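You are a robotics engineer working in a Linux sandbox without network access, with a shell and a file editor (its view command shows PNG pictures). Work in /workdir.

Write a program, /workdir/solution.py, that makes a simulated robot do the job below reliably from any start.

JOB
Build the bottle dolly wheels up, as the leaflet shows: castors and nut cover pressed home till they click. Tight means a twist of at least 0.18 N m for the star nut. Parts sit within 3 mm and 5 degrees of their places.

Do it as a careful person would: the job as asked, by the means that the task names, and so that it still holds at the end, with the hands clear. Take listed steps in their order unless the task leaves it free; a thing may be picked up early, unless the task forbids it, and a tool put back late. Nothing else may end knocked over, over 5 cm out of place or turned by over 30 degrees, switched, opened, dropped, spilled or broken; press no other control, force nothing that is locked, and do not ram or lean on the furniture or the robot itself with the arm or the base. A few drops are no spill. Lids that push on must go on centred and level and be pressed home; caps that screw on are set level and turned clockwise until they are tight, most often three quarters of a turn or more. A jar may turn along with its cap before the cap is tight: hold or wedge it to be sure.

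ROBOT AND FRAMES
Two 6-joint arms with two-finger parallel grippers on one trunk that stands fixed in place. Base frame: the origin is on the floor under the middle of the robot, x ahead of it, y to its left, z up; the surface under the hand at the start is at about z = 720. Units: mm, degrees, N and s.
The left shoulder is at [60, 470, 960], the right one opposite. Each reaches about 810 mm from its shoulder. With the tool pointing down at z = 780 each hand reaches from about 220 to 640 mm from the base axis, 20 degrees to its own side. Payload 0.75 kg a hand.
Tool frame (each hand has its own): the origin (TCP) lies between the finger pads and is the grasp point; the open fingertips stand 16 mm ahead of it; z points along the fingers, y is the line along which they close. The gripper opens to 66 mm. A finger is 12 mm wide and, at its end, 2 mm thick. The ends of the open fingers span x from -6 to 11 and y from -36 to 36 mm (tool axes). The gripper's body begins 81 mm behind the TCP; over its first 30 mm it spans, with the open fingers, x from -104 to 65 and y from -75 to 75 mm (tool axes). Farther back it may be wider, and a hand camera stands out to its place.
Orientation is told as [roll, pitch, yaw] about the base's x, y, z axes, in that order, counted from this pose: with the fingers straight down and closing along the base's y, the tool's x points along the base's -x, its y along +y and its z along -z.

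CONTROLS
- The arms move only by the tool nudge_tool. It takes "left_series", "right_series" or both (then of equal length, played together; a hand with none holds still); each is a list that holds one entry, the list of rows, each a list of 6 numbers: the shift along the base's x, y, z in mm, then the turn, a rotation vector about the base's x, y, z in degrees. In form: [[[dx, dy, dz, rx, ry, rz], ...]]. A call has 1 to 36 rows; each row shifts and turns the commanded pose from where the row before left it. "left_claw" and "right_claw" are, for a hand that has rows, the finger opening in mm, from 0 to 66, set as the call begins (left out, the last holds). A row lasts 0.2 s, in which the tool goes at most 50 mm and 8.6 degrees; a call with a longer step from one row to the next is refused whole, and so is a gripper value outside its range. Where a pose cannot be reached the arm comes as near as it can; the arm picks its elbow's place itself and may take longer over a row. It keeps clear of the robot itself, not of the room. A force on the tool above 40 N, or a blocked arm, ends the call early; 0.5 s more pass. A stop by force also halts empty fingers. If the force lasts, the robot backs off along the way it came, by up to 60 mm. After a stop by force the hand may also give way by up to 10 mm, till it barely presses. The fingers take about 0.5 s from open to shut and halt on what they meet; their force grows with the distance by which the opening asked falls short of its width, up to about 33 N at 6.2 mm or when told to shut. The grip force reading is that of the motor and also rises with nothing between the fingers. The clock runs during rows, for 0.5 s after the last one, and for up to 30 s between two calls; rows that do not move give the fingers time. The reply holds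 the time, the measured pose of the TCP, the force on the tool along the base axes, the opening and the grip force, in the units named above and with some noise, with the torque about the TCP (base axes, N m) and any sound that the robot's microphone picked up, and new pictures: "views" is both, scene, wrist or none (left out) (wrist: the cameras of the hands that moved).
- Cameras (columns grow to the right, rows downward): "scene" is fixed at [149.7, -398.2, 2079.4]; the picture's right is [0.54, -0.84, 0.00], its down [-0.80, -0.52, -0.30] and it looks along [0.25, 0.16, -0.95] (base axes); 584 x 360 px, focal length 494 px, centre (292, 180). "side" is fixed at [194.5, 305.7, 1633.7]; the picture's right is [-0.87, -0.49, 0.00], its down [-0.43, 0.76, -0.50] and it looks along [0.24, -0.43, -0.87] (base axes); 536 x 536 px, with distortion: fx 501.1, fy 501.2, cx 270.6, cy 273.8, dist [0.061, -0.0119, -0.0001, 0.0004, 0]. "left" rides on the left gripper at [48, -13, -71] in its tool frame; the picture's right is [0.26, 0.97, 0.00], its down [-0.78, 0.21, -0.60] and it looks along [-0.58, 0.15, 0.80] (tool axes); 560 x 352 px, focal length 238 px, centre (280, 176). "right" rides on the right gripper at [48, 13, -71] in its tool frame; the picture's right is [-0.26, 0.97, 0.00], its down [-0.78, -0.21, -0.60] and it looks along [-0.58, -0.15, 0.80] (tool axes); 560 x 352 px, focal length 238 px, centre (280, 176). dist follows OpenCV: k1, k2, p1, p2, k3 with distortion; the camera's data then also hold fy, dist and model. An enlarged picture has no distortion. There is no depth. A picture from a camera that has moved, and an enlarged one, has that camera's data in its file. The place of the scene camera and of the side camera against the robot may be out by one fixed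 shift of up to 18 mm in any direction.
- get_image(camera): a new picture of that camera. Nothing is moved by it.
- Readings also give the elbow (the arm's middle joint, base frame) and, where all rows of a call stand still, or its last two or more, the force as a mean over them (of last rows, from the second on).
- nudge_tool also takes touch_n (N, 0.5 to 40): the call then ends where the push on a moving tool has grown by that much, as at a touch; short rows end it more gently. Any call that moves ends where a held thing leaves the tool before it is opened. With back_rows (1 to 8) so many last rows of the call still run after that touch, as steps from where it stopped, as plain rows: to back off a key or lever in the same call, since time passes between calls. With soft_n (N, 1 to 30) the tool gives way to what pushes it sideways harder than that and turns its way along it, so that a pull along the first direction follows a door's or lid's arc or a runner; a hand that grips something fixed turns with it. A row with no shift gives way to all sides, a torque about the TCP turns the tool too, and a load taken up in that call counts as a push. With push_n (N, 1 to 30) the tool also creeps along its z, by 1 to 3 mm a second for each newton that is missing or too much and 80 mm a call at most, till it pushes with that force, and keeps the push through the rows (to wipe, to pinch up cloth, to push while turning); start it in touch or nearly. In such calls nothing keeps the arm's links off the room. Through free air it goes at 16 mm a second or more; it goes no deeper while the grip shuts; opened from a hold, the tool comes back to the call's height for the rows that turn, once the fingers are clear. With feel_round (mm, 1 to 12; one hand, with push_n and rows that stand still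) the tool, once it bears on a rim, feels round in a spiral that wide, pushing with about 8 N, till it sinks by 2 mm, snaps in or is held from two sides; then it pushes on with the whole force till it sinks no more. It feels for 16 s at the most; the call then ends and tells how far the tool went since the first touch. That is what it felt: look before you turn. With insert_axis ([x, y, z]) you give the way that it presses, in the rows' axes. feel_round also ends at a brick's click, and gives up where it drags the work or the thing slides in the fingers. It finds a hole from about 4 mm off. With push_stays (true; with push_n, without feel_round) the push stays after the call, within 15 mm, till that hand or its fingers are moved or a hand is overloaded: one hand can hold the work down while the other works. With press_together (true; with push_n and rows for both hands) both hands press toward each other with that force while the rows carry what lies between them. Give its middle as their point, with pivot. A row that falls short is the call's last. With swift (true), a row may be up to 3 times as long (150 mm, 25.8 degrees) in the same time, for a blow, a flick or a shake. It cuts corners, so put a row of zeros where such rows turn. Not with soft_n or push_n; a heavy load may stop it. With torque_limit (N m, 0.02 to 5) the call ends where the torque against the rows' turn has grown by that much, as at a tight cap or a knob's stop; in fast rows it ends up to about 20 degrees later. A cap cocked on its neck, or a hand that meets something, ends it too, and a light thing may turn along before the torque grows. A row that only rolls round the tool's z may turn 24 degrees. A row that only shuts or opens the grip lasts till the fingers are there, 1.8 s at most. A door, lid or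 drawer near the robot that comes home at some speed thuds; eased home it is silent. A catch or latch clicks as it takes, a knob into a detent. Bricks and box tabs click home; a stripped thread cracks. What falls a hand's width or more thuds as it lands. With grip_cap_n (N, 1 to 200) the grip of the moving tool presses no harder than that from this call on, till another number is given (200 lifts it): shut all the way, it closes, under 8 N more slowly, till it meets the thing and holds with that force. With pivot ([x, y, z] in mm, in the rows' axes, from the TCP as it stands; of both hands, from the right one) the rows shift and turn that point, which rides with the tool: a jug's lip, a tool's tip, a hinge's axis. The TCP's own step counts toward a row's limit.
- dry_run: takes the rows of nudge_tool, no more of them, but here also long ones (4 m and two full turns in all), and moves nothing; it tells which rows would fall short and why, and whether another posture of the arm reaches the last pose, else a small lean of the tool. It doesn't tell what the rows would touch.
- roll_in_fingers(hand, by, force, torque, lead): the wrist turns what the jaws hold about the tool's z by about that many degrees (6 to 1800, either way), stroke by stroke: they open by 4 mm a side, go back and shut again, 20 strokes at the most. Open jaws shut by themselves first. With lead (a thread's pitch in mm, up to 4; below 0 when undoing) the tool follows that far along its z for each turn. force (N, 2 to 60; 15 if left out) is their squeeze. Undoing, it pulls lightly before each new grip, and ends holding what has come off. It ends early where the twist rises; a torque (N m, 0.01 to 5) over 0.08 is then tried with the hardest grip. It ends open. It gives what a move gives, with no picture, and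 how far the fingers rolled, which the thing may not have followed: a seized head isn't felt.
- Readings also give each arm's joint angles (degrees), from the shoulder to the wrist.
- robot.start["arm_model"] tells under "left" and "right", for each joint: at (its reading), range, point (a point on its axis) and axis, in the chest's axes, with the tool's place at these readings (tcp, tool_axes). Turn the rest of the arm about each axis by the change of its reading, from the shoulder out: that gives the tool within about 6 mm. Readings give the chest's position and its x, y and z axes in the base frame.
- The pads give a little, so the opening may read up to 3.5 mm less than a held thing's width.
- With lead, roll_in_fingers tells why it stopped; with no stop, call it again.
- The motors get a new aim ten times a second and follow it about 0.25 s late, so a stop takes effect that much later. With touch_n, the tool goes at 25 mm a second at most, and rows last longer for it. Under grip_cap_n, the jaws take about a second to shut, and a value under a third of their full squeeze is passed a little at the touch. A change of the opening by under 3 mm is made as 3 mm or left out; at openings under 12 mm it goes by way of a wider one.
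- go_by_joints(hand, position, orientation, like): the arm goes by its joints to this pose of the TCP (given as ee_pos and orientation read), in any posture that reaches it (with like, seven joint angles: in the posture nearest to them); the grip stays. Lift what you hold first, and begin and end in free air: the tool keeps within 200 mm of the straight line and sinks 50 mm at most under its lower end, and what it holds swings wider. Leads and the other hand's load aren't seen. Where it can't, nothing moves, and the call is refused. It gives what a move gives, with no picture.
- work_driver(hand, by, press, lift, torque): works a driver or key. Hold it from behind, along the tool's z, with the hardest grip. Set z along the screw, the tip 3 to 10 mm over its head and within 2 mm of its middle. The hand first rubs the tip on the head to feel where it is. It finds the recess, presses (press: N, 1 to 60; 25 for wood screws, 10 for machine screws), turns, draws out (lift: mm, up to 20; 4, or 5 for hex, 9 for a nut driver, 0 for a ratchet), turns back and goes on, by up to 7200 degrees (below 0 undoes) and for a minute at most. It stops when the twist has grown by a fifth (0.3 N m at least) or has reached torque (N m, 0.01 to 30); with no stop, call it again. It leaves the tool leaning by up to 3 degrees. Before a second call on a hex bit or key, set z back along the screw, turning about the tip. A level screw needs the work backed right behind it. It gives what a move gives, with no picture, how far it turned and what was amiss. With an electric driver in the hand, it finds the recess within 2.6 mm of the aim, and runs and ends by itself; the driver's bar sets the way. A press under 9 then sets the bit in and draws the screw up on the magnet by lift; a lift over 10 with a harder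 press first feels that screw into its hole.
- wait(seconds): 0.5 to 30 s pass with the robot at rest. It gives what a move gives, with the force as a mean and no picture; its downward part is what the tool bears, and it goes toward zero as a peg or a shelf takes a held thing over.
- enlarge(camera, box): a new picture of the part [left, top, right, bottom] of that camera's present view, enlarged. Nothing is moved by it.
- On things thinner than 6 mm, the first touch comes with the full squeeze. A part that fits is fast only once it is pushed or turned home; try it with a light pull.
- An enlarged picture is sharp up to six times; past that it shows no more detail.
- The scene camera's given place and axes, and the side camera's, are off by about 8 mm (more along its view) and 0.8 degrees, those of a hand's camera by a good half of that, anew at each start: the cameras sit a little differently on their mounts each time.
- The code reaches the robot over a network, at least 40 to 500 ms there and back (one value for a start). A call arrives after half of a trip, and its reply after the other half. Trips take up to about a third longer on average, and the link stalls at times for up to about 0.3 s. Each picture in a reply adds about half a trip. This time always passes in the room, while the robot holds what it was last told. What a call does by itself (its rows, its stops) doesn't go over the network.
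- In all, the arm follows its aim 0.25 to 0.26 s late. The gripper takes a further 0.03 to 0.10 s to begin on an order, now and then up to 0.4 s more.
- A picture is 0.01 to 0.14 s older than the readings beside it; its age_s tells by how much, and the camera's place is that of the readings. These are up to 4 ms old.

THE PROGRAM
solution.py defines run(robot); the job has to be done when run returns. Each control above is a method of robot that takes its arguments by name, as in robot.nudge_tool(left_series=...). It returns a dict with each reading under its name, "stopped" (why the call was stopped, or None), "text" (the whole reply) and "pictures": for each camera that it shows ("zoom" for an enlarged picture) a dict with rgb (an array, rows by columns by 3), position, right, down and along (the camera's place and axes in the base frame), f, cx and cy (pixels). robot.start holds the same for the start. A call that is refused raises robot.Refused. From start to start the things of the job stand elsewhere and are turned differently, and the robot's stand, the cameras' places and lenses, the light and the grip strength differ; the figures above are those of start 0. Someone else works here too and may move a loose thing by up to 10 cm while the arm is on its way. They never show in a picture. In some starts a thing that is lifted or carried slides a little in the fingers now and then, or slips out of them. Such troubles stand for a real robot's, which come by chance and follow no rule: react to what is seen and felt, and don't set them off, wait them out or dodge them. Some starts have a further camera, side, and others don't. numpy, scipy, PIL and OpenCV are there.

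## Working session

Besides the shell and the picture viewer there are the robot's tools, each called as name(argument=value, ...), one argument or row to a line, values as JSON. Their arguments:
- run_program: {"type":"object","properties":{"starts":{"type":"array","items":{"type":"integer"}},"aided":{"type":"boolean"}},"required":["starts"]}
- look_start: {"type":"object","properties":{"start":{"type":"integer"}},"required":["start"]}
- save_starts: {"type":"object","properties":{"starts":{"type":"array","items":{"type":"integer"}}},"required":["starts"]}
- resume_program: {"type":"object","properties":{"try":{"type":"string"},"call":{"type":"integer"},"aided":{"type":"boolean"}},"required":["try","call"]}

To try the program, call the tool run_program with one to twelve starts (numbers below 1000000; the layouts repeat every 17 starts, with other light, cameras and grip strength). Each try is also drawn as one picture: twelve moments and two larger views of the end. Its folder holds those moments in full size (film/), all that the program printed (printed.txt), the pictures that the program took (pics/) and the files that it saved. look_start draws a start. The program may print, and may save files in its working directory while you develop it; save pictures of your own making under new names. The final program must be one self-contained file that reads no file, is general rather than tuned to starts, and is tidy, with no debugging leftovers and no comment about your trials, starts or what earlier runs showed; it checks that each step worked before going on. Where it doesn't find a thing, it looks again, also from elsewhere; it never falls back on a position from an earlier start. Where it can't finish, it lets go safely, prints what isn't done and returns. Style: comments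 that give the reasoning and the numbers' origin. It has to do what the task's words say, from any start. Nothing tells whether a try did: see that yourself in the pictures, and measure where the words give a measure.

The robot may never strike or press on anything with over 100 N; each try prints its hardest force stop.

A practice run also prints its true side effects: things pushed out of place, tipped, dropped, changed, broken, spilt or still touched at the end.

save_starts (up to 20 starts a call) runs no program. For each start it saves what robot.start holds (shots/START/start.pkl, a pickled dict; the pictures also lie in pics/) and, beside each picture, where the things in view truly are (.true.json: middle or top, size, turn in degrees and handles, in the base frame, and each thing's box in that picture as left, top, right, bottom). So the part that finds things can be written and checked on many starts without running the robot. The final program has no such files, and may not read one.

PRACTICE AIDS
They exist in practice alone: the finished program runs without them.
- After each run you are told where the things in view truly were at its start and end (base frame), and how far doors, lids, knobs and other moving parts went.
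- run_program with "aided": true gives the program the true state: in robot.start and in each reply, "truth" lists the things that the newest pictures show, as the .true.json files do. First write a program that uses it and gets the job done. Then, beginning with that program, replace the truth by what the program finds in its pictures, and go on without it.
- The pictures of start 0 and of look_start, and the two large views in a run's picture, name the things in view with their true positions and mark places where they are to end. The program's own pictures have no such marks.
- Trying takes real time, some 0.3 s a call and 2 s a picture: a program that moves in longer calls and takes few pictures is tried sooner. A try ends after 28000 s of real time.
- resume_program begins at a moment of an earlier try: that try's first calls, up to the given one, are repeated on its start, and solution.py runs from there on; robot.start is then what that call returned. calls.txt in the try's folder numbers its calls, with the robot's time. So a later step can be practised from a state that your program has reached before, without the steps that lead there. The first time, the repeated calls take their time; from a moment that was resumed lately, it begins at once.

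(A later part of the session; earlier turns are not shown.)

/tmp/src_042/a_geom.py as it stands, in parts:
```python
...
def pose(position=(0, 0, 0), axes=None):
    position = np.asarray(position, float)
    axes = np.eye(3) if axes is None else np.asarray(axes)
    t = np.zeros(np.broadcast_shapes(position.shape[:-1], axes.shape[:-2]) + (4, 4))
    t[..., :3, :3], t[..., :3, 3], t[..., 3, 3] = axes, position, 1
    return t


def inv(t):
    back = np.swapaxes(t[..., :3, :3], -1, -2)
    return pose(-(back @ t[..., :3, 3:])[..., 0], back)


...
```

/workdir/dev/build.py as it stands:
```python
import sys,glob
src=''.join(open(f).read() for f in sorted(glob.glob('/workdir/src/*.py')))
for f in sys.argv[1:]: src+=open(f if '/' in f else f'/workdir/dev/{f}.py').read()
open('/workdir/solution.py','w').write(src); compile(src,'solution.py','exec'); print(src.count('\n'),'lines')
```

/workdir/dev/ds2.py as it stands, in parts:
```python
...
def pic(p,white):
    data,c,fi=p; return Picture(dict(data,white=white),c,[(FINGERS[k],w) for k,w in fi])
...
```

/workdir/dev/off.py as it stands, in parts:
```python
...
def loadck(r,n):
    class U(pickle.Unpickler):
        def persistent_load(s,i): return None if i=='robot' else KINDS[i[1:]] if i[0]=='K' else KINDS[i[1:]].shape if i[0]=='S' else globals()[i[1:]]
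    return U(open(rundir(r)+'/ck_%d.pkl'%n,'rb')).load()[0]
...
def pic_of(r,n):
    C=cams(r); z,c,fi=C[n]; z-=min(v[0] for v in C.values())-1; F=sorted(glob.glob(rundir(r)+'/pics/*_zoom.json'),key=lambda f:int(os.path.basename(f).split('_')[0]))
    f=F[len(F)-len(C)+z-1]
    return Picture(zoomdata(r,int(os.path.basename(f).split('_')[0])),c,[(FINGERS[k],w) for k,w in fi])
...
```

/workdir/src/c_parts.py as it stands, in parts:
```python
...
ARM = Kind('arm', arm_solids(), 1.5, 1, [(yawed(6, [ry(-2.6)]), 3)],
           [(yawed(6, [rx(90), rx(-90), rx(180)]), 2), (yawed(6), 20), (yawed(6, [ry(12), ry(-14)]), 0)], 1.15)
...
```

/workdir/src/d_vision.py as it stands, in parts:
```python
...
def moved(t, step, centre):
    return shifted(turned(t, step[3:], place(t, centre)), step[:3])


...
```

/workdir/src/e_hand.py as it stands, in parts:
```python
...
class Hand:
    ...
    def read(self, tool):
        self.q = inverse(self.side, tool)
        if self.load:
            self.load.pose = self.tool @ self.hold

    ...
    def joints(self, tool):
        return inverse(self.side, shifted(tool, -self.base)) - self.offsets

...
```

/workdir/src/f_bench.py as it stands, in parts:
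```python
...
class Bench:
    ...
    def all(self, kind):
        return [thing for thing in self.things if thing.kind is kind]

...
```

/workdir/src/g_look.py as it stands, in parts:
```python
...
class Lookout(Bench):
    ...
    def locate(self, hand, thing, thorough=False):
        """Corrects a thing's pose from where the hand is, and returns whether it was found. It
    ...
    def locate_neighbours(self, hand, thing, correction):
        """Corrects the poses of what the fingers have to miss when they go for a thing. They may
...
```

```bash
cd /workdir; ls runs/045_start68 | head -20; tail -8 runs/045_start68/dev.log | cut -c1-200; cat dev/mock.py | head -70
```

```text
calls.txt
cams.pkl
ck_108.pkl
ck_114.pkl
ck_31.pkl
ck_62.pkl
ck_82.pkl
dev.log
film
film.png
fits
pics
printed.txt
solution.py
[112 172] fit#53 arm e0.71 w0.49 c0.95 s0.88 [535.8 209.2 735. ] yaw -97.1 tilt 2.6 px/mm 2.4
[113 172] fit#54 arm e0.69 w0.36 c0.99 s0.88 [479.5 214.9 735.1] yaw -97.0 tilt 2.6 px/mm 2.3
[114 172] fit#55 arm e0.69 w0.50 c0.99 s0.89 [423.5 223.3 735. ] yaw -97.1 tilt 2.6 px/mm 2.3
[114 172] STEP g arm 5 [(n 8s cpu 2s
[114 172] CHECKPOINT g arm 5 [(n 114
[114 172] > grasp left
[115 182]    nudge l 15 [ 212.4 -369.  -221.4  -41.1   18.6   46.8] {'left_claw': 66.0} -> [465.3, 272.0, 836.7] F [-4.0, 1.4, 0.7] M [0.01, 0.01, -0.11] w 65.9 
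[116 182] fit#56 arm e0.80 w0.72 c0.99 s0.86 [481.  212.4 735.3] yaw -97.1 tilt 3.7 px/mm 2.3
# ideal-world smoke test of the planning: python3 dev/mock.py RUN CK
exec(open('/workdir/dev/off.py').read())
import traceback
class Ref(Exception): pass
class Mock:
    Refused=Ref
    def __init__(s,b): s.b=b; s.n=0; s.rows=0; s.start={}
    def nudge_tool(s,**kw):
        side='left' if 'left_series' in kw else 'right'; h=getattr(s.b,side); rows=np.array(kw[side+'_series'][0])
        assert np.isfinite(rows).all() and len(rows)<=36 and np.linalg.norm(rows[:,:3],axis=1).max()<=50 and np.linalg.norm(rows[:,3:],axis=1).max()<=8.6,rows
        s.n+=1; s.rows+=len(rows); _S['n']+=1
        if not hasattr(h,'cmd'): h.cmd=forward(side,h.aim)
        for r in rows: h.cmd=moved(h.cmd,r,np.zeros(3))
        a=inverse(side,h.cmd); q=a+sag(a); q=a+sag(q); t=forward(side,q)
        w=kw.get(side+'_claw',h.width)
        if w==0: w=s.girth
        return {side+'_ee_pos':t[:3,3]-h.bias,side+'_orientation':Rotation.from_matrix(t[:3,:3]@DOWN_AXES).as_euler('xyz',degrees=True),side+'_grip_width':w,side+'_wrist_force':[0,0,0],side+'_moment':[0,0,0]}
def mock(b):
    m=Mock(b); b.robot=b.left.robot=b.right.robot=m
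    for h in(b.left,b.right): h.clicked=False; h.bias=np.zeros(3)
    for t in b.things: t.source=t.pose; t.failed=[]; t.stray=False
    for s in b.seats: s.give=0
    return m
PLAY[:]=1e-3
_fo=Hand.follow
def fo(self,*a,**k):
    _fo(self,*a,**k); self.cmd=forward(self.side,self.aim)
Hand.follow=fo
_co=Handler.close_on
def co(self,hand,thing,grips,grip): self.robot.girth=grips.girth; return _co(self,hand,thing,grips,grip)
Handler.close_on=co
Lookout.locate=lambda *a,**k:True
Lookout.locate_neighbours=lambda *a:None
Handler.measure_hold=lambda *a:True
Builder.track=lambda *a:Sighting(pose(),1,1,1,1)
Surveyor.calibrate=lambda *a:None
Job.take_stock=lambda *a:None
def bo(self,hand,seat,grip):
    hand.press([self.target(seat,hand.tool@inv(grip))@grip],0); hand.clicked=True
Job.bear_on=bo
def tw(self,hand,seat,span,push):
    self.tw=getattr(self,'tw',0)+1
    hand.press([turned(hand.tool,-a*UP,self.target(seat)[:3,3]) for a in np.linspace(0,span,30)],0); return self.tw>3
Job.twist=tw
def _persist1(self,step,*a):
    for k in range(3):
        try: return step(*a)
        except Setback:
            if k==2: raise
_pe=_persist1
checkpoint=lambda *a:None
EV=[]
def L(*a):
    if a[0] in('SETBACK','STEP') or a[0]=='>' and a[1] in('swing_dolly','bring_nearer','hand_over','move','drag'): EV.append(' '.join(map(str,a)).replace('STEP add ','').replace('> ',''))
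def world(lay):
    seed,lay=divmod(lay,100)
    d=rundir(('040' if lay in(1,12,13,14,15,16) else '039')+'_start%d'%(34+lay))
    n=max(int(f.split('_')[-1][:-4]) for f in glob.glob(d+'/ck_*.pkl'))
    b=loadck(os.path.basename(d),n); b.left.calibrated=b.right.calibrated=True; b.first_x=b.dolly.source[0,3]
    for t in b.all(NUT): t.pose=pose([*t.centre[:2]-[4*(t.tilt>90),0],724])
    if seed:
        g=np.random.default_rng(seed*100+lay); W=turned(pose([*g.uniform(-10,10,2),0]),[0,0,g.uniform(-1.5,1.5)],[400,0,0]); b.wall=W@b.wall
        for t in b.things:
            t.pose=W@t.pose
            if t.kind is CASTOR and t.tilt>30: t.pose=moved(t.pose,np.r_[g.uniform(-2,2,2),0,0,0,g.uniform(-4,4)],t.shape.centre)
            if t.kind is HUB: t.pose=t.pose@pose(axes=rz(g.uniform(0,72)))
    return b,mock(b)
def play(b): [b.persist(b.add,kind,k+1) for kind,count in PARTS.items() for k in range(count)]
def short(ev):
    out=[]
```

```bash
cd /workdir; cat > /tmp/sm.py <<'EOF'
exec(open('/workdir/dev/off.py').read())
def L(*a): print(*a)
os.chdir('/tmp')
r='045_start68'
b=loadck(r,114); pic=pic_of(r,116)
b.left.picture=lambda pts: pic
# hand at the look
arm=min(b.all(ARM),key=lambda t:np.linalg.norm(t.centre-[481,212,735]))
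b.left.q=b.left.joints(pic.pose@inv(b.left.mount))
t0=time.time()
bef=arm.centre
print(b.locate(b.left,arm)); b.locate_neighbours(b.left,arm,(arm.centre-bef)*[1,1,0]); print(time.time()-t0)
arm.pose=moved(arm.pose,np.array([12,5,0,0,0,20.]),arm.shape.centre)
print(b.locate(b.left,arm,True),time.time()-t0)
arm.pose=moved(arm.pose,np.array([28,65,0,0,0,20.]),arm.shape.centre)
print(b.locate(b.left,arm),time.time()-t0)
EOF
python3 /tmp/sm.py 2>&1 | cut -c1-150 | tail -40; python3 dev/build.py hooks
```

```text
fit#1 arm e0.80 w0.72 c0.98 s0.86 [481.  212.4 735.3] yaw -97.1 tilt 3.7 px/mm 2.3
True
fit#2 tray e0.78 w0.60 c0.97 s0.15 [537.4 206.9 725.9] yaw 172.7 tilt 0.0 px/mm 2.4
fit#3 arm e0.81 w0.80 c0.98 s0.41 [537.1 205.8 734.2] yaw -97.1 tilt 2.7 px/mm 2.5
fit#4 arm e0.75 w0.69 c0.96 s0.88 [425.2 219.2 735.4] yaw -97.0 tilt 3.6 px/mm 2.2
0.1967449188232422
fit#5 arm e0.23 w0.22 c0.59 s0.84 [493.3 217.  734.5] yaw -77.6 tilt 3.6 px/mm 2.3
fit#6 arm e0.81 w0.74 c0.98 s0.86 [481.  212.4 735.2] yaw -97.1 tilt 4.1 px/mm 2.3
fit#7 arm e0.79 w0.72 c0.98 s0.86 [481.1 212.2 735.9] yaw -97.1 tilt 3.7 px/mm 2.3
True 0.8222355842590332
fit#8 arm e0.20 w0.19 c0.14 s0.52 [511.8 279.6 734.5] yaw -82.5 tilt 4.2 px/mm 2.2
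fit#9 arm e0.55 w0.18 c0.79 s0.83 [486.5 256.9 736.3] yaw 82.9 tilt 175.3 px/mm 2.3
fit#10 arm e0.52 w0.17 c0.75 s0.70 [487.3 263.2 738.3] yaw 82.8 tilt 179.7 px/mm 2.3
fit#11 arm e0.80 w0.72 c0.98 s0.86 [481.  212.3 735.5] yaw -97.1 tilt 3.7 px/mm 2.3
True 1.9477839469909668
2425 lines
```

run_program(
  starts=[68,70,72,73,74,75,76,77,79,81,83,84],
  aided=true,
)

```text
start 68: the program ran to its end; ended at 1346 s after 817 calls; force stops 0; side effects: none; picture: runs/046_start68/film.png
truly, at the start (base frame, mm): dolly hub middle [528.0, -112.0, 745.0], turned -108.0 degrees; dolly arm middle [408.0, 231.0, 736.0], turned -97.0 degrees; dolly arm middle [464.0, 225.0, 736.0], turned -97.0 degrees; dolly arm middle [520.0, 218.0, 736.0], turned -97.0 degrees; dolly arm middle [575.0, 212.0, 736.0], turned -97.0 degrees; dolly arm middle [631.0, 205.0, 736.0], turned -97.0 degrees; clamp plate middle [430.0, -355.0, 731.0], turned -90.0 degrees; star nut middle [395.0, -455.0, 734.0], turned -90.0 degrees; nut cover middle [465.0, -455.0, 729.0], turned -90.0 degrees; castor middle [543.0, -333.0, 755.0], turned 0.0 degrees; castor middle [530.0, -545.0, 734.0], turned -107.0 degrees; castor middle [543.0, -457.0, 755.0], turned 0.0 degrees; castor middle [693.0, -314.0, 734.0], turned -131.0 degrees; castor middle [640.0, -463.0, 755.0], turned 155.0 degrees; third castor wheel middle [550.0, -457.0, 778.0], turned to 0.0 degrees (shut 0.0, open 360.0); first castor wheel middle [550.0, -333.0, 778.0], turned to -0.0 degrees (shut 0.0, open 360.0)
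truly, at the end (base frame, mm): dolly hub middle [457.0, -87.0, 745.0], turned 4.0 degrees; dolly arm middle [514.0, -154.0, 733.0], turned -49.0 degrees; dolly arm middle [410.0, -161.0, 733.0], turned -122.0 degrees; dolly arm middle [539.0, -53.0, 733.0], turned 23.0 degrees; dolly arm middle [451.0, 2.0, 733.0], turned 94.0 degrees; dolly arm middle [371.0, -65.0, 733.0], turned 166.0 degrees; clamp plate middle [457.0, -87.0, 754.0], turned 52.0 degrees; star nut middle [457.0, -87.0, 772.0], turned 70.0 degrees; nut cover middle [457.0, -87.0, 782.0], turned -31.0 degrees; castor middle [382.0, -205.0, 759.0], turned -123.0 degrees; castor middle [528.0, -544.0, 734.0], turned -107.0 degrees; castor middle [548.0, -193.0, 759.0], turned -46.0 degrees; castor middle [693.0, -314.0, 734.0], turned -131.0 degrees; castor middle [320.0, -53.0, 759.0], turned 166.0 degrees; second castor wheel middle [504.0, -544.0, 734.0], turned to -0.1 degrees (shut 0.0, open 360.0)
truly, parts that move: third castor wheel turns from 0 (shut) to 360 (open) degrees: 0 at the start, 0 to 0 on the way, 0 at the end; first castor wheel turns from 0 (shut) to 360 (open) degrees: -0 at the start, -0 to 0.1 on the way, 0.1 at the end; second castor wheel turns from 0 (shut) to 360 (open) degrees: 0 at the start, -0.1 to 0 on the way, -0.1 at the end; fourth castor wheel turns from 0 (shut) to 360 (open) degrees: -18.9 at the start, -18.9 to -18.9 on the way, -18.9 at the end; fifth castor wheel turns from 0 (shut) to 360 (open) degrees: -0.1 at the start, -2.4 to -0.1 on the way, -2.4 at the end
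Cannot finish: the hands cannot meet
Not fitted: 2 x castor

start 70: the program ran to its end; ended at 1280 s after 782 calls; force stops 0; side effects: none; picture: runs/046_start70/film.png
truly, at the start (base frame, mm): dolly hub middle [412.0, -33.0, 745.0], turned 179.0 degrees; dolly arm middle [266.0, 270.0, 736.0], turned -89.0 degrees; dolly arm middle [322.0, 271.0, 736.0], turned -89.0 degrees; dolly arm middle [378.0, 272.0, 736.0], turned -89.0 degrees; dolly arm middle [434.0, 273.0, 736.0], turned -89.0 degrees; dolly arm middle [490.0, 275.0, 736.0], turned -89.0 degrees; clamp plate middle [280.0, -305.0, 731.0], turned -90.0 degrees; star nut middle [227.0, -404.0, 734.0], turned 84.0 degrees; nut cover middle [315.0, -405.0, 729.0], turned -90.0 degrees; castor middle [388.0, -214.0, 734.0], turned -117.0 degrees; castor middle [393.0, -345.0, 755.0], turned 0.0 degrees; castor middle [495.0, -225.0, 737.0], turned -102.0 degrees; castor middle [463.0, -314.0, 755.0], turned 0.0 degrees; castor middle [463.0, -376.0, 755.0], turned 0.0 degrees; fifth castor wheel middle [470.0, -376.0, 778.0], turned to -0.0 degrees (shut 0.0, open 360.0); second castor wheel middle [400.0, -345.0, 778.0], turned to -0.0 degrees (shut 0.0, open 360.0)
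truly, at the end (base frame, mm): dolly hub middle [368.0, -3.0, 745.0], turned -44.0 degrees; dolly arm middle [327.0, 75.0, 733.0], turned 117.0 degrees; dolly arm middle [429.0, 61.0, 733.0], turned 46.0 degrees; dolly arm middle [448.0, -41.0, 733.0], turned -25.0 degrees; dolly arm middle [281.0, -19.0, 733.0], turned -170.0 degrees; dolly arm middle [357.0, -91.0, 733.0], turned -97.0 degrees; clamp plate middle [368.0, -4.0, 754.0], turned -87.0 degrees; star nut middle [368.0, -3.0, 772.0], turned -137.0 degrees; nut cover middle [368.0, -3.0, 782.0], turned -81.0 degrees; castor middle [303.0, 121.0, 759.0], turned 117.0 degrees; castor middle [230.0, -27.0, 759.0], turned -171.0 degrees; castor middle [465.0, 98.0, 759.0], turned 44.0 degrees; castor middle [350.0, -143.0, 759.0], turned -95.0 degrees; castor middle [496.0, -62.0, 759.0], turned -23.0 degrees; cabinet top panel middle [284.0, -865.0, 740.0], turned -94.0 degrees; loose right pink cabinet door middle [642.0, 677.0, 855.0], turned 132.0 degrees
truly, parts that move: fifth castor wheel turns from 0 (shut) to 360 (open) degrees: -0 at the start, -0 to 0.2 on the way, 0.2 at the end; second castor wheel turns from 0 (shut) to 360 (open) degrees: -0 at the start, -0.2 to -0 on the way, -0.2 at the end; third castor wheel turns from 0 (shut) to 360 (open) degrees: -2.9 at the start, -7.8 to -0.8 on the way, -7.8 at the end; first castor wheel turns from 0 (shut) to 360 (open) degrees: 0 at the start, -0.3 to 0 on the way, -0.3 at the end; fourth castor wheel turns from 0 (shut) to 360 (open) degrees: -0 at the start, -0.4 to 0.1 on the way, -0.4 at the end
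The dolly is built.

start 72: the program ran to its end; ended at 1556 s after 1033 calls; force stops 0; side effects: none; picture: runs/046_start72/film.png
truly, at the start (base frame, mm): dolly hub middle [422.0, -16.0, 745.0], turned -73.0 degrees; dolly arm middle [308.0, 286.0, 736.0], turned -94.0 degrees; dolly arm middle [364.0, 282.0, 736.0], turned -94.0 degrees; dolly arm middle [420.0, 278.0, 736.0], turned -94.0 degrees; dolly arm middle [476.0, 275.0, 736.0], turned -94.0 degrees; dolly arm middle [532.0, 271.0, 736.0], turned -94.0 degrees; clamp plate middle [306.0, -299.0, 731.0], turned -126.0 degrees; star nut middle [293.0, -427.0, 734.0], turned -177.0 degrees; nut cover middle [349.0, -409.0, 729.0], turned -89.0 degrees; castor middle [538.0, -228.0, 742.0], turned 120.0 degrees; castor middle [426.0, -347.0, 755.0], turned 1.0 degrees; castor middle [528.0, -513.0, 735.0], turned -163.0 degrees; castor middle [525.0, -315.0, 753.0], turned -180.0 degrees; castor middle [563.0, -360.0, 736.0], turned -52.0 degrees; second castor wheel middle [433.0, -347.0, 778.0], turned to -0.0 degrees (shut 0.0, open 360.0); fourth castor wheel middle [513.0, -317.0, 773.0], turned to -0.0 degrees (shut 0.0, open 360.0)
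truly, at the end (base frame, mm): dolly hub middle [361.0, -4.0, 745.0], turned 156.0 degrees; dolly arm middle [343.0, 82.0, 733.0], turned 101.0 degrees; dolly arm middle [273.0, 5.0, 733.0], turned 174.0 degrees; dolly arm middle [325.0, -85.0, 733.0], turned -114.0 degrees; dolly arm middle [437.0, 41.0, 733.0], turned 32.0 degrees; dolly arm middle [428.0, -63.0, 733.0], turned -41.0 degrees; clamp plate middle [362.0, -5.0, 754.0], turned -30.0 degrees; star nut middle [361.0, -4.0, 772.0], turned -41.0 degrees; nut cover middle [361.0, -4.0, 782.0], turned -22.0 degrees; castor middle [333.0, 133.0, 759.0], turned 100.0 degrees; castor middle [467.0, -97.0, 759.0], turned -39.0 degrees; castor middle [221.0, 10.0, 759.0], turned 174.0 degrees; castor middle [304.0, -133.0, 759.0], turned -116.0 degrees; castor middle [482.0, 68.0, 759.0], turned 28.0 degrees; cabinet top panel middle [334.0, -865.0, 740.0], turned -94.0 degrees
truly, parts that move: second castor wheel turns from 0 (shut) to 360 (open) degrees: -0 at the start, -0 to -0 on the way, 0 at the end; fourth castor wheel turns from 0 (shut) to 360 (open) degrees: -0 at the start, -0.1 to -0 on the way, -0.1 at the end; third castor wheel turns from 0 (shut) to 360 (open) degrees: 2.9 at the start, -76.6 to 3.1 on the way, -76.4 at the end; first castor wheel turns from 0 (shut) to 360 (open) degrees: -6.5 at the start, -22.3 to -6.5 on the way, -22.1 at the end; fifth castor wheel turns from 0 (shut) to 360 (open) degrees: -28.4 at the start, -28.8 to -28.4 on the way, -28.8 at the end
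The dolly is built.

start 73: the program ran to its end; ended at 3127 s after 1838 calls; force stops 1, the hardest at 41 N; side effects: none; picture: runs/046_start73/film.png
truly, at the start (base frame, mm): dolly hub middle [462.0, -37.0, 745.0], turned 20.0 degrees; dolly arm middle [341.0, 169.0, 736.0], turned -73.0 degrees; dolly arm middle [394.0, 185.0, 736.0], turned -73.0 degrees; dolly arm middle [448.0, 201.0, 736.0], turned -73.0 degrees; dolly arm middle [502.0, 217.0, 736.0], turned -73.0 degrees; dolly arm middle [555.0, 233.0, 736.0], turned -73.0 degrees; clamp plate middle [324.0, -252.0, 731.0], turned -98.0 degrees; star nut middle [258.0, -338.0, 734.0], turned 78.0 degrees; nut cover middle [345.0, -356.0, 729.0], turned -98.0 degrees; castor middle [439.0, -246.0, 755.0], turned -8.0 degrees; castor middle [584.0, -280.0, 734.0], turned -85.0 degrees; castor middle [421.0, -369.0, 755.0], turned -8.0 degrees; castor middle [504.0, -286.0, 755.0], turned -8.0 degrees; castor middle [523.0, -351.0, 755.0], turned 144.0 degrees; third castor wheel middle [428.0, -370.0, 778.0], turned to 0.0 degrees (shut 0.0, open 360.0); fifth castor wheel middle [519.0, -347.0, 778.0], turned to -0.0 degrees (shut 0.0, open 360.0)
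truly, at the end (base frame, mm): dolly hub middle [408.0, -53.0, 746.0], turned -167.0 degrees; dolly arm middle [332.0, -98.0, 733.0], turned -150.0 degrees; dolly arm middle [342.0, 4.0, 733.0], turned 139.0 degrees; dolly arm middle [443.0, 28.0, 733.0], turned 67.0 degrees; dolly arm middle [429.0, -139.0, 733.0], turned -76.0 degrees; dolly arm middle [497.0, -62.0, 733.0], turned -6.0 degrees; clamp plate middle [409.0, -54.0, 754.0], turned -4.0 degrees; star nut middle [408.0, -53.0, 772.0], turned -77.0 degrees; nut cover middle [408.0, -53.0, 782.0], turned -1.0 degrees; castor middle [287.0, -124.0, 759.0], turned -151.0 degrees; castor middle [464.0, 76.0, 759.0], turned 67.0 degrees; castor middle [548.0, -68.0, 759.0], turned -7.0 degrees; castor middle [440.0, -202.0, 761.0], turned -100.0 degrees; castor middle [302.0, 38.0, 759.0], turned 138.0 degrees; cabinet top panel middle [334.0, -865.0, 740.0], turned -94.0 degrees
truly, parts that move: third castor wheel turns from 0 (shut) to 360 (open) degrees: 0 at the start, -0.2 to 0 on the way, -0.2 at the end; fifth castor wheel turns from 0 (shut) to 360 (open) degrees: -0 at the start, -0 to 18.6 on the way, 18.6 at the end; first castor wheel turns from 0 (shut) to 360 (open) degrees: -0 at the start, -1.2 to 0.1 on the way, -1.2 at the end; fourth castor wheel turns from 0 (shut) to 360 (open) degrees: 0 at the start, -0.7 to 10.3 on the way, 5.4 at the end; second castor wheel turns from 0 (shut) to 360 (open) degrees: 5.6 at the start, 5.4 to 5.6 on the way, 5.6 at the end
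Cannot finish: no castor can be gripped as it lies
Not fitted: 1 x castor

start 74: the program ran to its end; ended at 1209 s after 713 calls; force stops 0; side effects: none; picture: runs/046_start74/film.png
truly, at the start (base frame, mm): dolly hub middle [393.0, -65.0, 745.0], turned 80.0 degrees; dolly arm middle [250.0, 179.0, 736.0], turned -76.0 degrees; dolly arm middle [304.0, 193.0, 736.0], turned -76.0 degrees; dolly arm middle [359.0, 207.0, 736.0], turned -76.0 degrees; dolly arm middle [413.0, 220.0, 736.0], turned -76.0 degrees; dolly arm middle [467.0, 234.0, 736.0], turned -76.0 degrees; clamp plate middle [277.0, -301.0, 731.0], turned -48.0 degrees; star nut middle [238.0, -412.0, 734.0], turned -90.0 degrees; nut cover middle [308.0, -412.0, 729.0], turned -90.0 degrees; castor middle [385.0, -290.0, 755.0], turned 0.0 degrees; castor middle [385.0, -352.0, 755.0], turned 0.0 degrees; castor middle [519.0, -270.0, 741.0], turned 50.0 degrees; castor middle [521.0, -376.0, 738.0], turned -36.0 degrees; castor middle [455.0, -383.0, 755.0], turned 0.0 degrees; second castor wheel middle [393.0, -352.0, 778.0], turned to -0.0 degrees (shut 0.0, open 360.0); first castor wheel middle [393.0, -290.0, 778.0], turned to 0.0 degrees (shut 0.0, open 360.0)
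truly, at the end (base frame, mm): dolly hub middle [369.0, -74.0, 745.0], turned -95.0 degrees; dolly arm middle [403.0, 7.0, 733.0], turned 67.0 degrees; dolly arm middle [303.0, -16.0, 733.0], turned 138.0 degrees; dolly arm middle [457.0, -82.0, 733.0], turned -5.0 degrees; dolly arm middle [292.0, -119.0, 733.0], turned -150.0 degrees; dolly arm middle [389.0, -161.0, 733.0], turned -77.0 degrees; clamp plate middle [369.0, -75.0, 754.0], turned -22.0 degrees; star nut middle [369.0, -74.0, 772.0], turned 70.0 degrees; nut cover middle [369.0, -74.0, 782.0], turned -46.0 degrees; castor middle [247.0, -145.0, 759.0], turned -150.0 degrees; castor middle [509.0, -87.0, 759.0], turned -5.0 degrees; castor middle [423.0, 55.0, 759.0], turned 66.0 degrees; castor middle [264.0, 19.0, 759.0], turned 139.0 degrees; castor middle [401.0, -212.0, 759.0], turned -76.0 degrees; cabinet top panel middle [284.0, -865.0, 740.0], turned -94.0 degrees; loose right pink cabinet door middle [642.0, 677.0, 855.0], turned 132.0 degrees
truly, parts that move: second castor wheel turns from 0 (shut) to 360 (open) degrees: -0 at the start, -0.8 to -0 on the way, -0.8 at the end; first castor wheel turns from 0 (shut) to 360 (open) degrees: 0 at the start, 0 to 0.1 on the way, 0.1 at the end; third castor wheel turns from 0 (shut) to 360 (open) degrees: -18.3 at the start, -20.1 to -2.9 on the way, -20 at the end; fifth castor wheel turns from 0 (shut) to 360 (open) degrees: -0 at the start, -0 to -0 on the way, -0 at the end; fourth castor wheel turns from 0 (shut) to 360 (open) degrees: -36.4 at the start, -42.8 to -36.4 on the way, -42.8 at the end
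The dolly is built.

start 75: the program ran to its end; ended at 1383 s after 771 calls; force stops 1, the hardest at 44 N; side effects: none; picture: runs/046_start75/film.png
truly, at the start (base frame, mm): dolly hub middle [511.0, -76.0, 745.0], turned -126.0 degrees; dolly arm middle [368.0, 194.0, 736.0], turned -80.0 degrees; dolly arm middle [423.0, 204.0, 736.0], turned -80.0 degrees; dolly arm middle [479.0, 213.0, 736.0], turned -80.0 degrees; dolly arm middle [534.0, 222.0, 736.0], turned -80.0 degrees; dolly arm middle [589.0, 231.0, 736.0], turned -80.0 degrees; clamp plate middle [367.0, -290.0, 731.0], turned -87.0 degrees; star nut middle [336.0, -392.0, 734.0], turned -87.0 degrees; nut cover middle [406.0, -389.0, 729.0], turned -87.0 degrees; castor middle [478.0, -263.0, 755.0], turned 3.0 degrees; castor middle [481.0, -325.0, 755.0], turned 3.0 degrees; castor middle [491.0, -511.0, 734.0], turned 79.0 degrees; castor middle [550.0, -291.0, 755.0], turned 3.0 degrees; castor middle [552.0, -353.0, 755.0], turned 3.0 degrees; first castor wheel middle [486.0, -263.0, 778.0], turned to 0.0 degrees (shut 0.0, open 360.0); second castor wheel middle [489.0, -325.0, 778.0], turned to -0.0 degrees (shut 0.0, open 360.0)
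truly, at the end (base frame, mm): dolly hub middle [382.0, -86.0, 745.0], turned 66.0 degrees; dolly arm middle [469.0, -67.0, 733.0], turned 13.0 degrees; dolly arm middle [393.0, 2.0, 733.0], turned 83.0 degrees; dolly arm middle [323.0, -151.0, 733.0], turned -133.0 degrees; dolly arm middle [427.0, -163.0, 733.0], turned -60.0 degrees; dolly arm middle [302.0, -49.0, 733.0], turned 155.0 degrees; clamp plate middle [383.0, -86.0, 754.0], turned 21.0 degrees; star nut middle [382.0, -86.0, 772.0], turned 141.0 degrees; nut cover middle [382.0, -86.0, 782.0], turned -26.0 degrees; castor middle [453.0, -208.0, 759.0], turned -60.0 degrees; castor middle [288.0, -189.0, 759.0], turned -132.0 degrees; castor middle [400.0, 54.0, 759.0], turned 80.0 degrees; castor middle [255.0, -27.0, 759.0], turned 155.0 degrees; castor middle [520.0, -56.0, 759.0], turned 12.0 degrees; cabinet top panel middle [384.0, -865.0, 740.0], turned -94.0 degrees
truly, parts that move: first castor wheel turns from 0 (shut) to 360 (open) degrees: 0 at the start, 0 to 0 on the way, 0 at the end; second castor wheel turns from 0 (shut) to 360 (open) degrees: -0 at the start, -0 to 1.4 on the way, 0.9 at the end; third castor wheel turns from 0 (shut) to 360 (open) degrees: 0 at the start, 0 to 1.1 on the way, 1.1 at the end; fourth castor wheel turns from 0 (shut) to 360 (open) degrees: 0 at the start, -0.3 to 0 on the way, -0.3 at the end; fifth castor wheel turns from 0 (shut) to 360 (open) degrees: -0 at the start, -3.1 to -0 on the way, -3.1 at the end
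The dolly is built.

start 76: the program ran to its end; ended at 1473 s after 797 calls; force stops 0; side effects: none; picture: runs/046_start76/film.png
truly, at the start (base frame, mm): dolly hub middle [383.0, -90.0, 745.0], turned 98.0 degrees; dolly arm middle [333.0, 319.0, 736.0], turned -108.0 degrees; dolly arm middle [386.0, 302.0, 736.0], turned -108.0 degrees; dolly arm middle [439.0, 285.0, 736.0], turned -108.0 degrees; dolly arm middle [493.0, 268.0, 736.0], turned -108.0 degrees; dolly arm middle [546.0, 250.0, 736.0], turned -108.0 degrees; clamp plate middle [332.0, -311.0, 731.0], turned -91.0 degrees; star nut middle [296.0, -411.0, 734.0], turned -91.0 degrees; nut cover middle [394.0, -424.0, 729.0], turned 103.0 degrees; castor middle [445.0, -290.0, 755.0], turned -1.0 degrees; castor middle [445.0, -352.0, 755.0], turned -1.0 degrees; castor middle [444.0, -414.0, 755.0], turned -1.0 degrees; castor middle [544.0, -273.0, 755.0], turned -176.0 degrees; castor middle [514.0, -384.0, 755.0], turned -1.0 degrees; second castor wheel middle [452.0, -353.0, 778.0], turned to 0.0 degrees (shut 0.0, open 360.0); first castor wheel middle [453.0, -291.0, 778.0], turned to 0.0 degrees (shut 0.0, open 360.0)
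truly, at the end (base frame, mm): dolly hub middle [373.0, -6.0, 745.0], turned 160.0 degrees; dolly arm middle [443.0, -61.0, 733.0], turned -37.0 degrees; dolly arm middle [342.0, -90.0, 733.0], turned -110.0 degrees; dolly arm middle [284.0, -3.0, 733.0], turned 178.0 degrees; dolly arm middle [349.0, 79.0, 733.0], turned 106.0 degrees; dolly arm middle [446.0, 44.0, 733.0], turned 35.0 degrees; clamp plate middle [372.0, -6.0, 754.0], turned -98.0 degrees; star nut middle [373.0, -6.0, 772.0], turned -106.0 degrees; nut cover middle [373.0, -6.0, 782.0], turned 7.0 degrees; castor middle [232.0, -1.0, 759.0], turned 179.0 degrees; castor middle [335.0, 129.0, 759.0], turned 106.0 degrees; castor middle [489.0, 74.0, 759.0], turned 36.0 degrees; castor middle [485.0, -92.0, 759.0], turned -34.0 degrees; castor middle [324.0, -138.0, 759.0], turned -110.0 degrees; cabinet top panel middle [334.0, -865.0, 740.0], turned -94.0 degrees
truly, parts that move: second castor wheel turns from 0 (shut) to 360 (open) degrees: 0 at the start, 0 to 0 on the way, 0 at the end; first castor wheel turns from 0 (shut) to 360 (open) degrees: 0 at the start, 0 to 0 on the way, 0 at the end; third castor wheel turns from 0 (shut) to 360 (open) degrees: 0 at the start, -0.1 to 0 on the way, -0.1 at the end; fourth castor wheel turns from 0 (shut) to 360 (open) degrees: 0.3 at the start, 0.3 to 0.3 on the way, 0.3 at the end; fifth castor wheel turns from 0 (shut) to 360 (open) degrees: -0 at the start, -0 to 0.1 on the way, 0.1 at the end
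The dolly is built.

start 77: the program ran to its end; ended at 2160 s after 1416 calls; force stops 0; side effects: none; picture: runs/046_start77/film.png
truly, at the start (base frame, mm): dolly hub middle [562.0, -89.0, 745.0], turned -49.0 degrees; dolly arm middle [428.0, 228.0, 736.0], turned -84.0 degrees; dolly arm middle [484.0, 234.0, 736.0], turned -84.0 degrees; dolly arm middle [540.0, 239.0, 736.0], turned -84.0 degrees; dolly arm middle [595.0, 245.0, 736.0], turned -84.0 degrees; dolly arm middle [651.0, 250.0, 736.0], turned -84.0 degrees; clamp plate middle [430.0, -319.0, 731.0], turned -95.0 degrees; star nut middle [384.0, -429.0, 734.0], turned -16.0 degrees; nut cover middle [457.0, -437.0, 729.0], turned 34.0 degrees; castor middle [544.0, -307.0, 755.0], turned -5.0 degrees; castor middle [539.0, -369.0, 755.0], turned -5.0 degrees; castor middle [534.0, -430.0, 755.0], turned -5.0 degrees; castor middle [660.0, -312.0, 747.0], turned 178.0 degrees; castor middle [606.0, -406.0, 755.0], turned -5.0 degrees; second castor wheel middle [546.0, -369.0, 778.0], turned to 0.0 degrees (shut 0.0, open 360.0); first castor wheel middle [552.0, -307.0, 778.0], turned to -0.0 degrees (shut 0.0, open 360.0)
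truly, at the end (base frame, mm): dolly hub middle [442.0, -60.0, 745.0], turned -162.0 degrees; dolly arm middle [469.0, -144.0, 733.0], turned -72.0 degrees; dolly arm middle [469.0, 24.0, 733.0], turned 72.0 degrees; dolly arm middle [530.0, -59.0, 733.0], turned 1.0 degrees; dolly arm middle [370.0, -112.0, 733.0], turned -144.0 degrees; dolly arm middle [370.0, -8.0, 733.0], turned 144.0 degrees; clamp plate middle [442.0, -60.0, 754.0], turned 51.0 degrees; star nut middle [442.0, -60.0, 772.0], turned 148.0 degrees; nut cover middle [442.0, -60.0, 783.0], turned 85.0 degrees; castor middle [328.0, 23.0, 759.0], turned 141.0 degrees; castor middle [328.0, -143.0, 759.0], turned -142.0 degrees; castor middle [582.0, -58.0, 759.0], turned 1.0 degrees; castor middle [485.0, 73.0, 759.0], turned 69.0 degrees; castor middle [486.0, -194.0, 759.0], turned -71.0 degrees; cabinet top panel middle [434.0, -865.0, 740.0], turned -94.0 degrees
truly, parts that move: second castor wheel turns from 0 (shut) to 360 (open) degrees: 0 at the start, 0 to 0 on the way, 0 at the end; first castor wheel turns from 0 (shut) to 360 (open) degrees: -0 at the start, -0 to -0 on the way, -0 at the end; third castor wheel turns from 0 (shut) to 360 (open) degrees: 0 at the start, 0 to 0 on the way, 0 at the end; fourth castor wheel turns from 0 (shut) to 360 (open) degrees: -7 at the start, -7.3 to -6.8 on the way, -6.9 at the end; fifth castor wheel turns from 0 (shut) to 360 (open) degrees: 0 at the start, 0 to 0 on the way, -0 at the end
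The dolly is built.

start 79: the program ran to its end; ended at 1681 s after 1177 calls; force stops 0; side effects: wd castor1 on the floor; picture: runs/046_start79/film.png
truly, at the start (base frame, mm): dolly hub middle [529.0, 5.0, 745.0], turned -128.0 degrees; dolly arm middle [400.0, 242.0, 736.0], turned -91.0 degrees; dolly arm middle [456.0, 241.0, 736.0], turned -91.0 degrees; dolly arm middle [512.0, 240.0, 736.0], turned -91.0 degrees; dolly arm middle [568.0, 239.0, 736.0], turned -91.0 degrees; dolly arm middle [624.0, 239.0, 736.0], turned -91.0 degrees; clamp plate middle [397.0, -300.0, 731.0], turned -90.0 degrees; star nut middle [363.0, -401.0, 734.0], turned -90.0 degrees; nut cover middle [433.0, -400.0, 729.0], turned -90.0 degrees; castor middle [509.0, -277.0, 755.0], turned 0.0 degrees; castor middle [510.0, -339.0, 755.0], turned 0.0 degrees; castor middle [510.0, -401.0, 755.0], turned 0.0 degrees; castor middle [580.0, -308.0, 755.0], turned 0.0 degrees; castor middle [638.0, -365.0, 739.0], turned 18.0 degrees; first castor wheel middle [517.0, -277.0, 778.0], turned to 0.0 degrees (shut 0.0, open 360.0); second castor wheel middle [517.0, -339.0, 778.0], turned to 0.0 degrees (shut 0.0, open 360.0)
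truly, at the end (base frame, mm): dolly hub middle [427.0, -48.0, 745.0], turned 125.0 degrees; dolly arm middle [456.0, 37.0, 733.0], turned 72.0 degrees; dolly arm middle [452.0, -133.0, 733.0], turned -74.0 degrees; dolly arm middle [516.0, -49.0, 733.0], turned -1.0 degrees; dolly arm middle [356.0, 6.0, 733.0], turned 144.0 degrees; dolly arm middle [354.0, -97.0, 733.0], turned -146.0 degrees; clamp plate middle [427.0, -47.0, 754.0], turned -5.0 degrees; star nut middle [427.0, -48.0, 772.0], turned -42.0 degrees; nut cover middle [427.0, -48.0, 782.0], turned 40.0 degrees; castor middle [311.0, -126.0, 759.0], turned -148.0 degrees; castor middle [498.0, 211.0, 14.0], turned -58.0 degrees; castor middle [467.0, -182.0, 759.0], turned -73.0 degrees; castor middle [568.0, -50.0, 759.0], turned 0.0 degrees; castor middle [631.0, -366.0, 739.0], turned 18.0 degrees; cabinet top panel middle [434.0, -865.0, 740.0], turned -94.0 degrees
truly, parts that move: first castor wheel turns from 0 (shut) to 360 (open) degrees: 0 at the start, -0.9 to 0 on the way, -0.9 at the end; second castor wheel turns from 0 (shut) to 360 (open) degrees: 0 at the start, 0 to 0 on the way, 0 at the end; fourth castor wheel turns from 0 (shut) to 360 (open) degrees: 0 at the start, 0 to 0.1 on the way, 0.1 at the end; third castor wheel turns from 0 (shut) to 360 (open) degrees: -0 at the start, -0 to 0.1 on the way, 0.1 at the end; fifth castor wheel turns from 0 (shut) to 360 (open) degrees: 9.9 at the start, 9.5 to 9.9 on the way, 9.5 at the end
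Cannot finish: lost track of the castor
Not fitted: 2 x castor

start 81: the program ran to its end; ended at 1085 s after 701 calls; force stops 0; side effects: none; picture: runs/046_start81/film.png
truly, at the start (base frame, mm): dolly hub middle [432.0, -49.0, 745.0], turned 16.0 degrees; dolly arm middle [334.0, 228.0, 736.0], turned -82.0 degrees; dolly arm middle [389.0, 236.0, 736.0], turned -82.0 degrees; dolly arm middle [445.0, 245.0, 736.0], turned -82.0 degrees; dolly arm middle [500.0, 253.0, 736.0], turned -82.0 degrees; dolly arm middle [555.0, 261.0, 736.0], turned -82.0 degrees; clamp plate middle [327.0, -296.0, 731.0], turned -96.0 degrees; star nut middle [281.0, -391.0, 734.0], turned -96.0 degrees; nut cover middle [376.0, -421.0, 729.0], turned -105.0 degrees; castor middle [441.0, -286.0, 755.0], turned -6.0 degrees; castor middle [541.0, -206.0, 734.0], turned -155.0 degrees; castor middle [428.0, -409.0, 755.0], turned -6.0 degrees; castor middle [579.0, -327.0, 734.0], turned 33.0 degrees; castor middle [625.0, -407.0, 735.0], turned 80.0 degrees; first castor wheel middle [448.0, -287.0, 778.0], turned to -0.0 degrees (shut 0.0, open 360.0); third castor wheel middle [435.0, -410.0, 778.0], turned to -0.0 degrees (shut 0.0, open 360.0)
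truly, at the end (base frame, mm): dolly hub middle [383.0, -40.0, 745.0], turned -111.0 degrees; dolly arm middle [333.0, 34.0, 733.0], turned 124.0 degrees; dolly arm middle [379.0, -128.0, 733.0], turned -92.0 degrees; dolly arm middle [297.0, -64.0, 733.0], turned -164.0 degrees; dolly arm middle [466.0, -70.0, 733.0], turned -20.0 degrees; dolly arm middle [437.0, 30.0, 733.0], turned 53.0 degrees; clamp plate middle [383.0, -40.0, 754.0], turned 13.0 degrees; star nut middle [383.0, -40.0, 772.0], turned 142.0 degrees; nut cover middle [383.0, -40.0, 782.0], turned 36.0 degrees; castor middle [514.0, -88.0, 759.0], turned -19.0 degrees; castor middle [304.0, 77.0, 759.0], turned 124.0 degrees; castor middle [378.0, -180.0, 759.0], turned -93.0 degrees; castor middle [469.0, 71.0, 759.0], turned 52.0 degrees; castor middle [247.0, -78.0, 759.0], turned -164.0 degrees; cabinet top panel middle [334.0, -865.0, 740.0], turned -94.0 degrees
truly, parts that move: first castor wheel turns from 0 (shut) to 360 (open) degrees: -0 at the start, -0 to -0 on the way, -0 at the end; third castor wheel turns from 0 (shut) to 360 (open) degrees: -0 at the start, -0 to 0.1 on the way, 0.1 at the end; second castor wheel turns from 0 (shut) to 360 (open) degrees: 0 at the start, 0 to 0.6 on the way, 0.6 at the end; fourth castor wheel turns from 0 (shut) to 360 (open) degrees: -6.7 at the start, -10.6 to -6.7 on the way, -10.1 at the end; fifth castor wheel turns from 0 (shut) to 360 (open) degrees: 41.4 at the start, 36.8 to 41.4 on the way, 36.8 at the end
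The dolly is built.

start 83: the program ran to its end; ended at 1172 s after 708 calls; force stops 0; side effects: none; picture: runs/046_start83/film.png
truly, at the start (base frame, mm): dolly hub middle [389.0, -139.0, 745.0], turned -81.0 degrees; dolly arm middle [339.0, 114.0, 736.0], turned -76.0 degrees; dolly arm middle [394.0, 127.0, 736.0], turned -76.0 degrees; dolly arm middle [448.0, 141.0, 736.0], turned -76.0 degrees; dolly arm middle [503.0, 154.0, 736.0], turned -76.0 degrees; dolly arm middle [557.0, 167.0, 736.0], turned -76.0 degrees; clamp plate middle [376.0, -374.0, 731.0], turned -98.0 degrees; star nut middle [328.0, -468.0, 734.0], turned -98.0 degrees; nut cover middle [396.0, -491.0, 729.0], turned -99.0 degrees; castor middle [490.0, -367.0, 755.0], turned -8.0 degrees; castor middle [482.0, -428.0, 755.0], turned -8.0 degrees; castor middle [474.0, -490.0, 755.0], turned -8.0 degrees; castor middle [556.0, -407.0, 755.0], turned -8.0 degrees; castor middle [599.0, -528.0, 742.0], turned -85.0 degrees; second castor wheel middle [489.0, -429.0, 778.0], turned to 0.0 degrees (shut 0.0, open 360.0); third castor wheel middle [481.0, -491.0, 778.0], turned to -0.0 degrees (shut 0.0, open 360.0)
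truly, at the end (base frame, mm): dolly hub middle [403.0, -139.0, 745.0], turned -137.0 degrees; dolly arm middle [360.0, -217.0, 733.0], turned -118.0 degrees; dolly arm middle [464.0, -204.0, 733.0], turned -46.0 degrees; dolly arm middle [394.0, -51.0, 733.0], turned 96.0 degrees; dolly arm middle [484.0, -101.0, 733.0], turned 26.0 degrees; dolly arm middle [316.0, -123.0, 733.0], turned 170.0 degrees; clamp plate middle [403.0, -139.0, 754.0], turned 61.0 degrees; star nut middle [403.0, -139.0, 772.0], turned 117.0 degrees; nut cover middle [403.0, -139.0, 782.0], turned -68.0 degrees; castor middle [500.0, -241.0, 759.0], turned -45.0 degrees; castor middle [265.0, -114.0, 759.0], turned 170.0 degrees; castor middle [530.0, -79.0, 759.0], turned 26.0 degrees; castor middle [336.0, -262.0, 759.0], turned -118.0 degrees; castor middle [388.0, 1.0, 759.0], turned 95.0 degrees
truly, parts that move: second castor wheel turns from 0 (shut) to 360 (open) degrees: 0 at the start, 0 to 0 on the way, 0 at the end; third castor wheel turns from 0 (shut) to 360 (open) degrees: -0 at the start, -0.1 to -0 on the way, -0.1 at the end; first castor wheel turns from 0 (shut) to 360 (open) degrees: 0 at the start, 0 to 0 on the way, -0 at the end; fourth castor wheel turns from 0 (shut) to 360 (open) degrees: 0 at the start, 0 to 0.4 on the way, 0.4 at the end; fifth castor wheel turns from 0 (shut) to 360 (open) degrees: 0.9 at the start, 0.9 to 2.4 on the way, 2.4 at the end
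The dolly is built.

start 84: the program ran to its end; ended at 1710 s after 1336 calls; force stops 0; side effects: none; picture: runs/046_start84/film.png
truly, at the start (base frame, mm): dolly hub middle [559.0, -48.0, 745.0], turned 154.0 degrees; dolly arm middle [389.0, 227.0, 736.0], turned -91.0 degrees; dolly arm middle [444.0, 226.0, 736.0], turned -91.0 degrees; dolly arm middle [500.0, 224.0, 736.0], turned -91.0 degrees; dolly arm middle [556.0, 223.0, 736.0], turned -91.0 degrees; dolly arm middle [612.0, 222.0, 736.0], turned -91.0 degrees; clamp plate middle [453.0, -313.0, 731.0], turned 94.0 degrees; star nut middle [395.0, -423.0, 734.0], turned -90.0 degrees; nut cover middle [494.0, -416.0, 729.0], turned 82.0 degrees; castor middle [368.0, -361.0, 739.0], turned -20.0 degrees; castor middle [542.0, -362.0, 755.0], turned 0.0 degrees; castor middle [542.0, -424.0, 755.0], turned 0.0 degrees; castor middle [674.0, -306.0, 740.0], turned -59.0 degrees; castor middle [612.0, -393.0, 755.0], turned 0.0 degrees; first castor wheel middle [367.0, -384.0, 739.0], turned to 1.3 degrees (shut 0.0, open 360.0); second castor wheel middle [549.0, -362.0, 778.0], turned to -0.0 degrees (shut 0.0, open 360.0)
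truly, at the end (base frame, mm): dolly hub middle [458.0, -80.0, 745.0], turned 73.0 degrees; dolly arm middle [373.0, -53.0, 733.0], turned 161.0 degrees; dolly arm middle [512.0, -151.0, 733.0], turned -52.0 degrees; dolly arm middle [541.0, -51.0, 733.0], turned 20.0 degrees; dolly arm middle [408.0, -154.0, 733.0], turned -124.0 degrees; dolly arm middle [455.0, 8.0, 733.0], turned 92.0 degrees; clamp plate middle [458.0, -81.0, 754.0], turned -155.0 degrees; star nut middle [458.0, -80.0, 772.0], turned -58.0 degrees; nut cover middle [458.0, -80.0, 782.0], turned 127.0 degrees; castor middle [365.0, -361.0, 739.0], turned -20.0 degrees; castor middle [421.0, -298.0, 740.0], turned 86.0 degrees; castor middle [540.0, -424.0, 755.0], turned 1.0 degrees; castor middle [672.0, -304.0, 737.0], turned -60.0 degrees; castor middle [609.0, -393.0, 755.0], turned 1.0 degrees; first castor wheel middle [365.0, -385.0, 739.0], turned to 1.8 degrees (shut 0.0, open 360.0); cabinet top panel middle [434.0, -865.0, 740.0], turned -94.0 degrees
truly, parts that move: first castor wheel turns from 0 (shut) to 360 (open) degrees: 1.3 at the start, 1.3 to 1.8 on the way, 1.8 at the end; second castor wheel turns from 0 (shut) to 360 (open) degrees: -0 at the start, -0 to 4.7 on the way, 4.7 at the end; fourth castor wheel turns from 0 (shut) to 360 (open) degrees: -14.8 at the start, -14.8 to -14.8 on the way, -14.8 at the end; third castor wheel turns from 0 (shut) to 360 (open) degrees: -0 at the start, -0 to -0 on the way, 0 at the end; fifth castor wheel turns from 0 (shut) to 360 (open) degrees: -0 at the start, -0 to -0 on the way, -0 at the end
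Cannot finish: the castor would not go onto its seat
Not fitted: 5 x castor
```

```bash
cd /workdir; for d in runs/046_*; do echo "== $d $(grep -c 'ENTER.*False' $d/dev.log) failed enters; $(grep END $d/dev.log)"; grep -E 'SETBACK' $d/dev.log | sed 's/^\[\([0-9]*\) [0-9]*\] SETBACK/\1/' | cut -c1-70 | tr '\n' ';' | cut -c1-900; echo; done
```

```text
== runs/046_start68 5 failed enters; [817 1346] END cpu 132
303 the left hand finds no grip on the arm;810 the hands cannot meet;810 the hands cannot meet;810 the hands cannot meet;810 the hands cannot meet;810 the hands cannot meet;810 the hands cannot meet;810 the hands cannot meet;810 the hands cannot meet;

== runs/046_start70 5 failed enters; [782 1279] END cpu 118
317 the left hand finds no grip on the arm;

== runs/046_start72 25 failed enters; [1033 1556] END cpu 139
59 lost track of the hub;60 the right hand was stopped: stopped in row 1 (right hand): the held;314 lost track of the arm;679 the castor does not click;889 the castor would not go onto its seat;

== runs/046_start73 61 failed enters; [1838 3126] END cpu 446
134 lost track of the arm;156 lost track of the arm;730 the castor would not go onto its seat;841 the right hand finds no grip on the castor;1034 lost track of the dolly;1205 the castor would not go onto its seat;1385 the castor would not go onto its seat;1427 lost track of the dolly;1539 lost track of the castor;1652 the castor would not go onto its seat;1835 lost track of the castor;1838 no castor can be gripped as it lies;1838 no castor can be gripped as it lies;1838 no castor can be gripped as it lies;1838 no castor can be gripped as it lies;1838 no castor can be gripped as it lies;1838 no castor can be gripped as it lies;1838 no castor can be gripped as it lies;

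== runs/046_start74 0 failed enters; [713 1209] END cpu 101
238 the left hand finds no grip on the arm;552 the right hand finds no grip on the castor;572 the right hand finds no grip on the castor;648 the right hand finds no grip on the castor;

== runs/046_start75 9 failed enters; [771 1383] END cpu 102
228 lost track of the arm;667 the right hand was stopped: stopped in row 12 (right hand): the fo;

== runs/046_start76 12 failed enters; [797 1473] END cpu 104
274 the clamp plate was not where it had been;769 the castor would not go onto its seat;

== runs/046_start77 54 failed enters; [1416 2160] END cpu 228
253 the left hand finds no grip on the arm;406 the left hand finds no grip on the arm;652 the fingers did not get round the castor;999 the castor would not go onto its seat;1108 the castor would not go onto its seat;1242 the castor would not go onto its seat;1323 the castor would not go onto its seat;

== runs/046_start79 31 failed enters; [1177 1681] END cpu 299
253 the left hand finds no grip on the arm;459 the right hand finds no grip on the nut cover;459 the nut cover cannot be got at;462 the right hand finds no grip on the nut cover;462 the nut cover cannot be got at;465 the right hand finds no grip on the nut cover;465 the nut cover cannot be got at;468 the right hand finds no grip on the nut cover;468 the nut cover cannot be got at;471 the right hand finds no grip on the nut cover;471 the nut cover cannot be got at;474 the right hand finds no grip on the nut cover;474 the nut cover cannot be got at;621 the castor would not go onto its seat;722 the castor would not go onto its seat;831 the castor would not go onto its seat;1001 the right hand finds no grip on the castor;1006 the castor was not where it had been;1026 the castor was not where it had been;1074 lost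 track of the castor;1130 the right hand finds no grip on the castor;1137 lost t

== runs/046_start81 2 failed enters; [701 1084] END cpu 94
585 the fingers did not get hold of the castor;643 the right hand finds no grip on the castor;

== runs/046_start83 1 failed enters; [708 1172] END cpu 92

== runs/046_start84 70 failed enters; [1336 1710] END cpu 136
422 the left hand finds no grip on the arm;742 the castor would not go onto its seat;829 the castor would not go onto its seat;904 the castor would not go onto its seat;1007 the castor would not go onto its seat;1094 the castor would not go onto its seat;1169 the castor would not go onto its seat;1241 the castor would not go onto its seat;1329 the castor would not go onto its seat;
```

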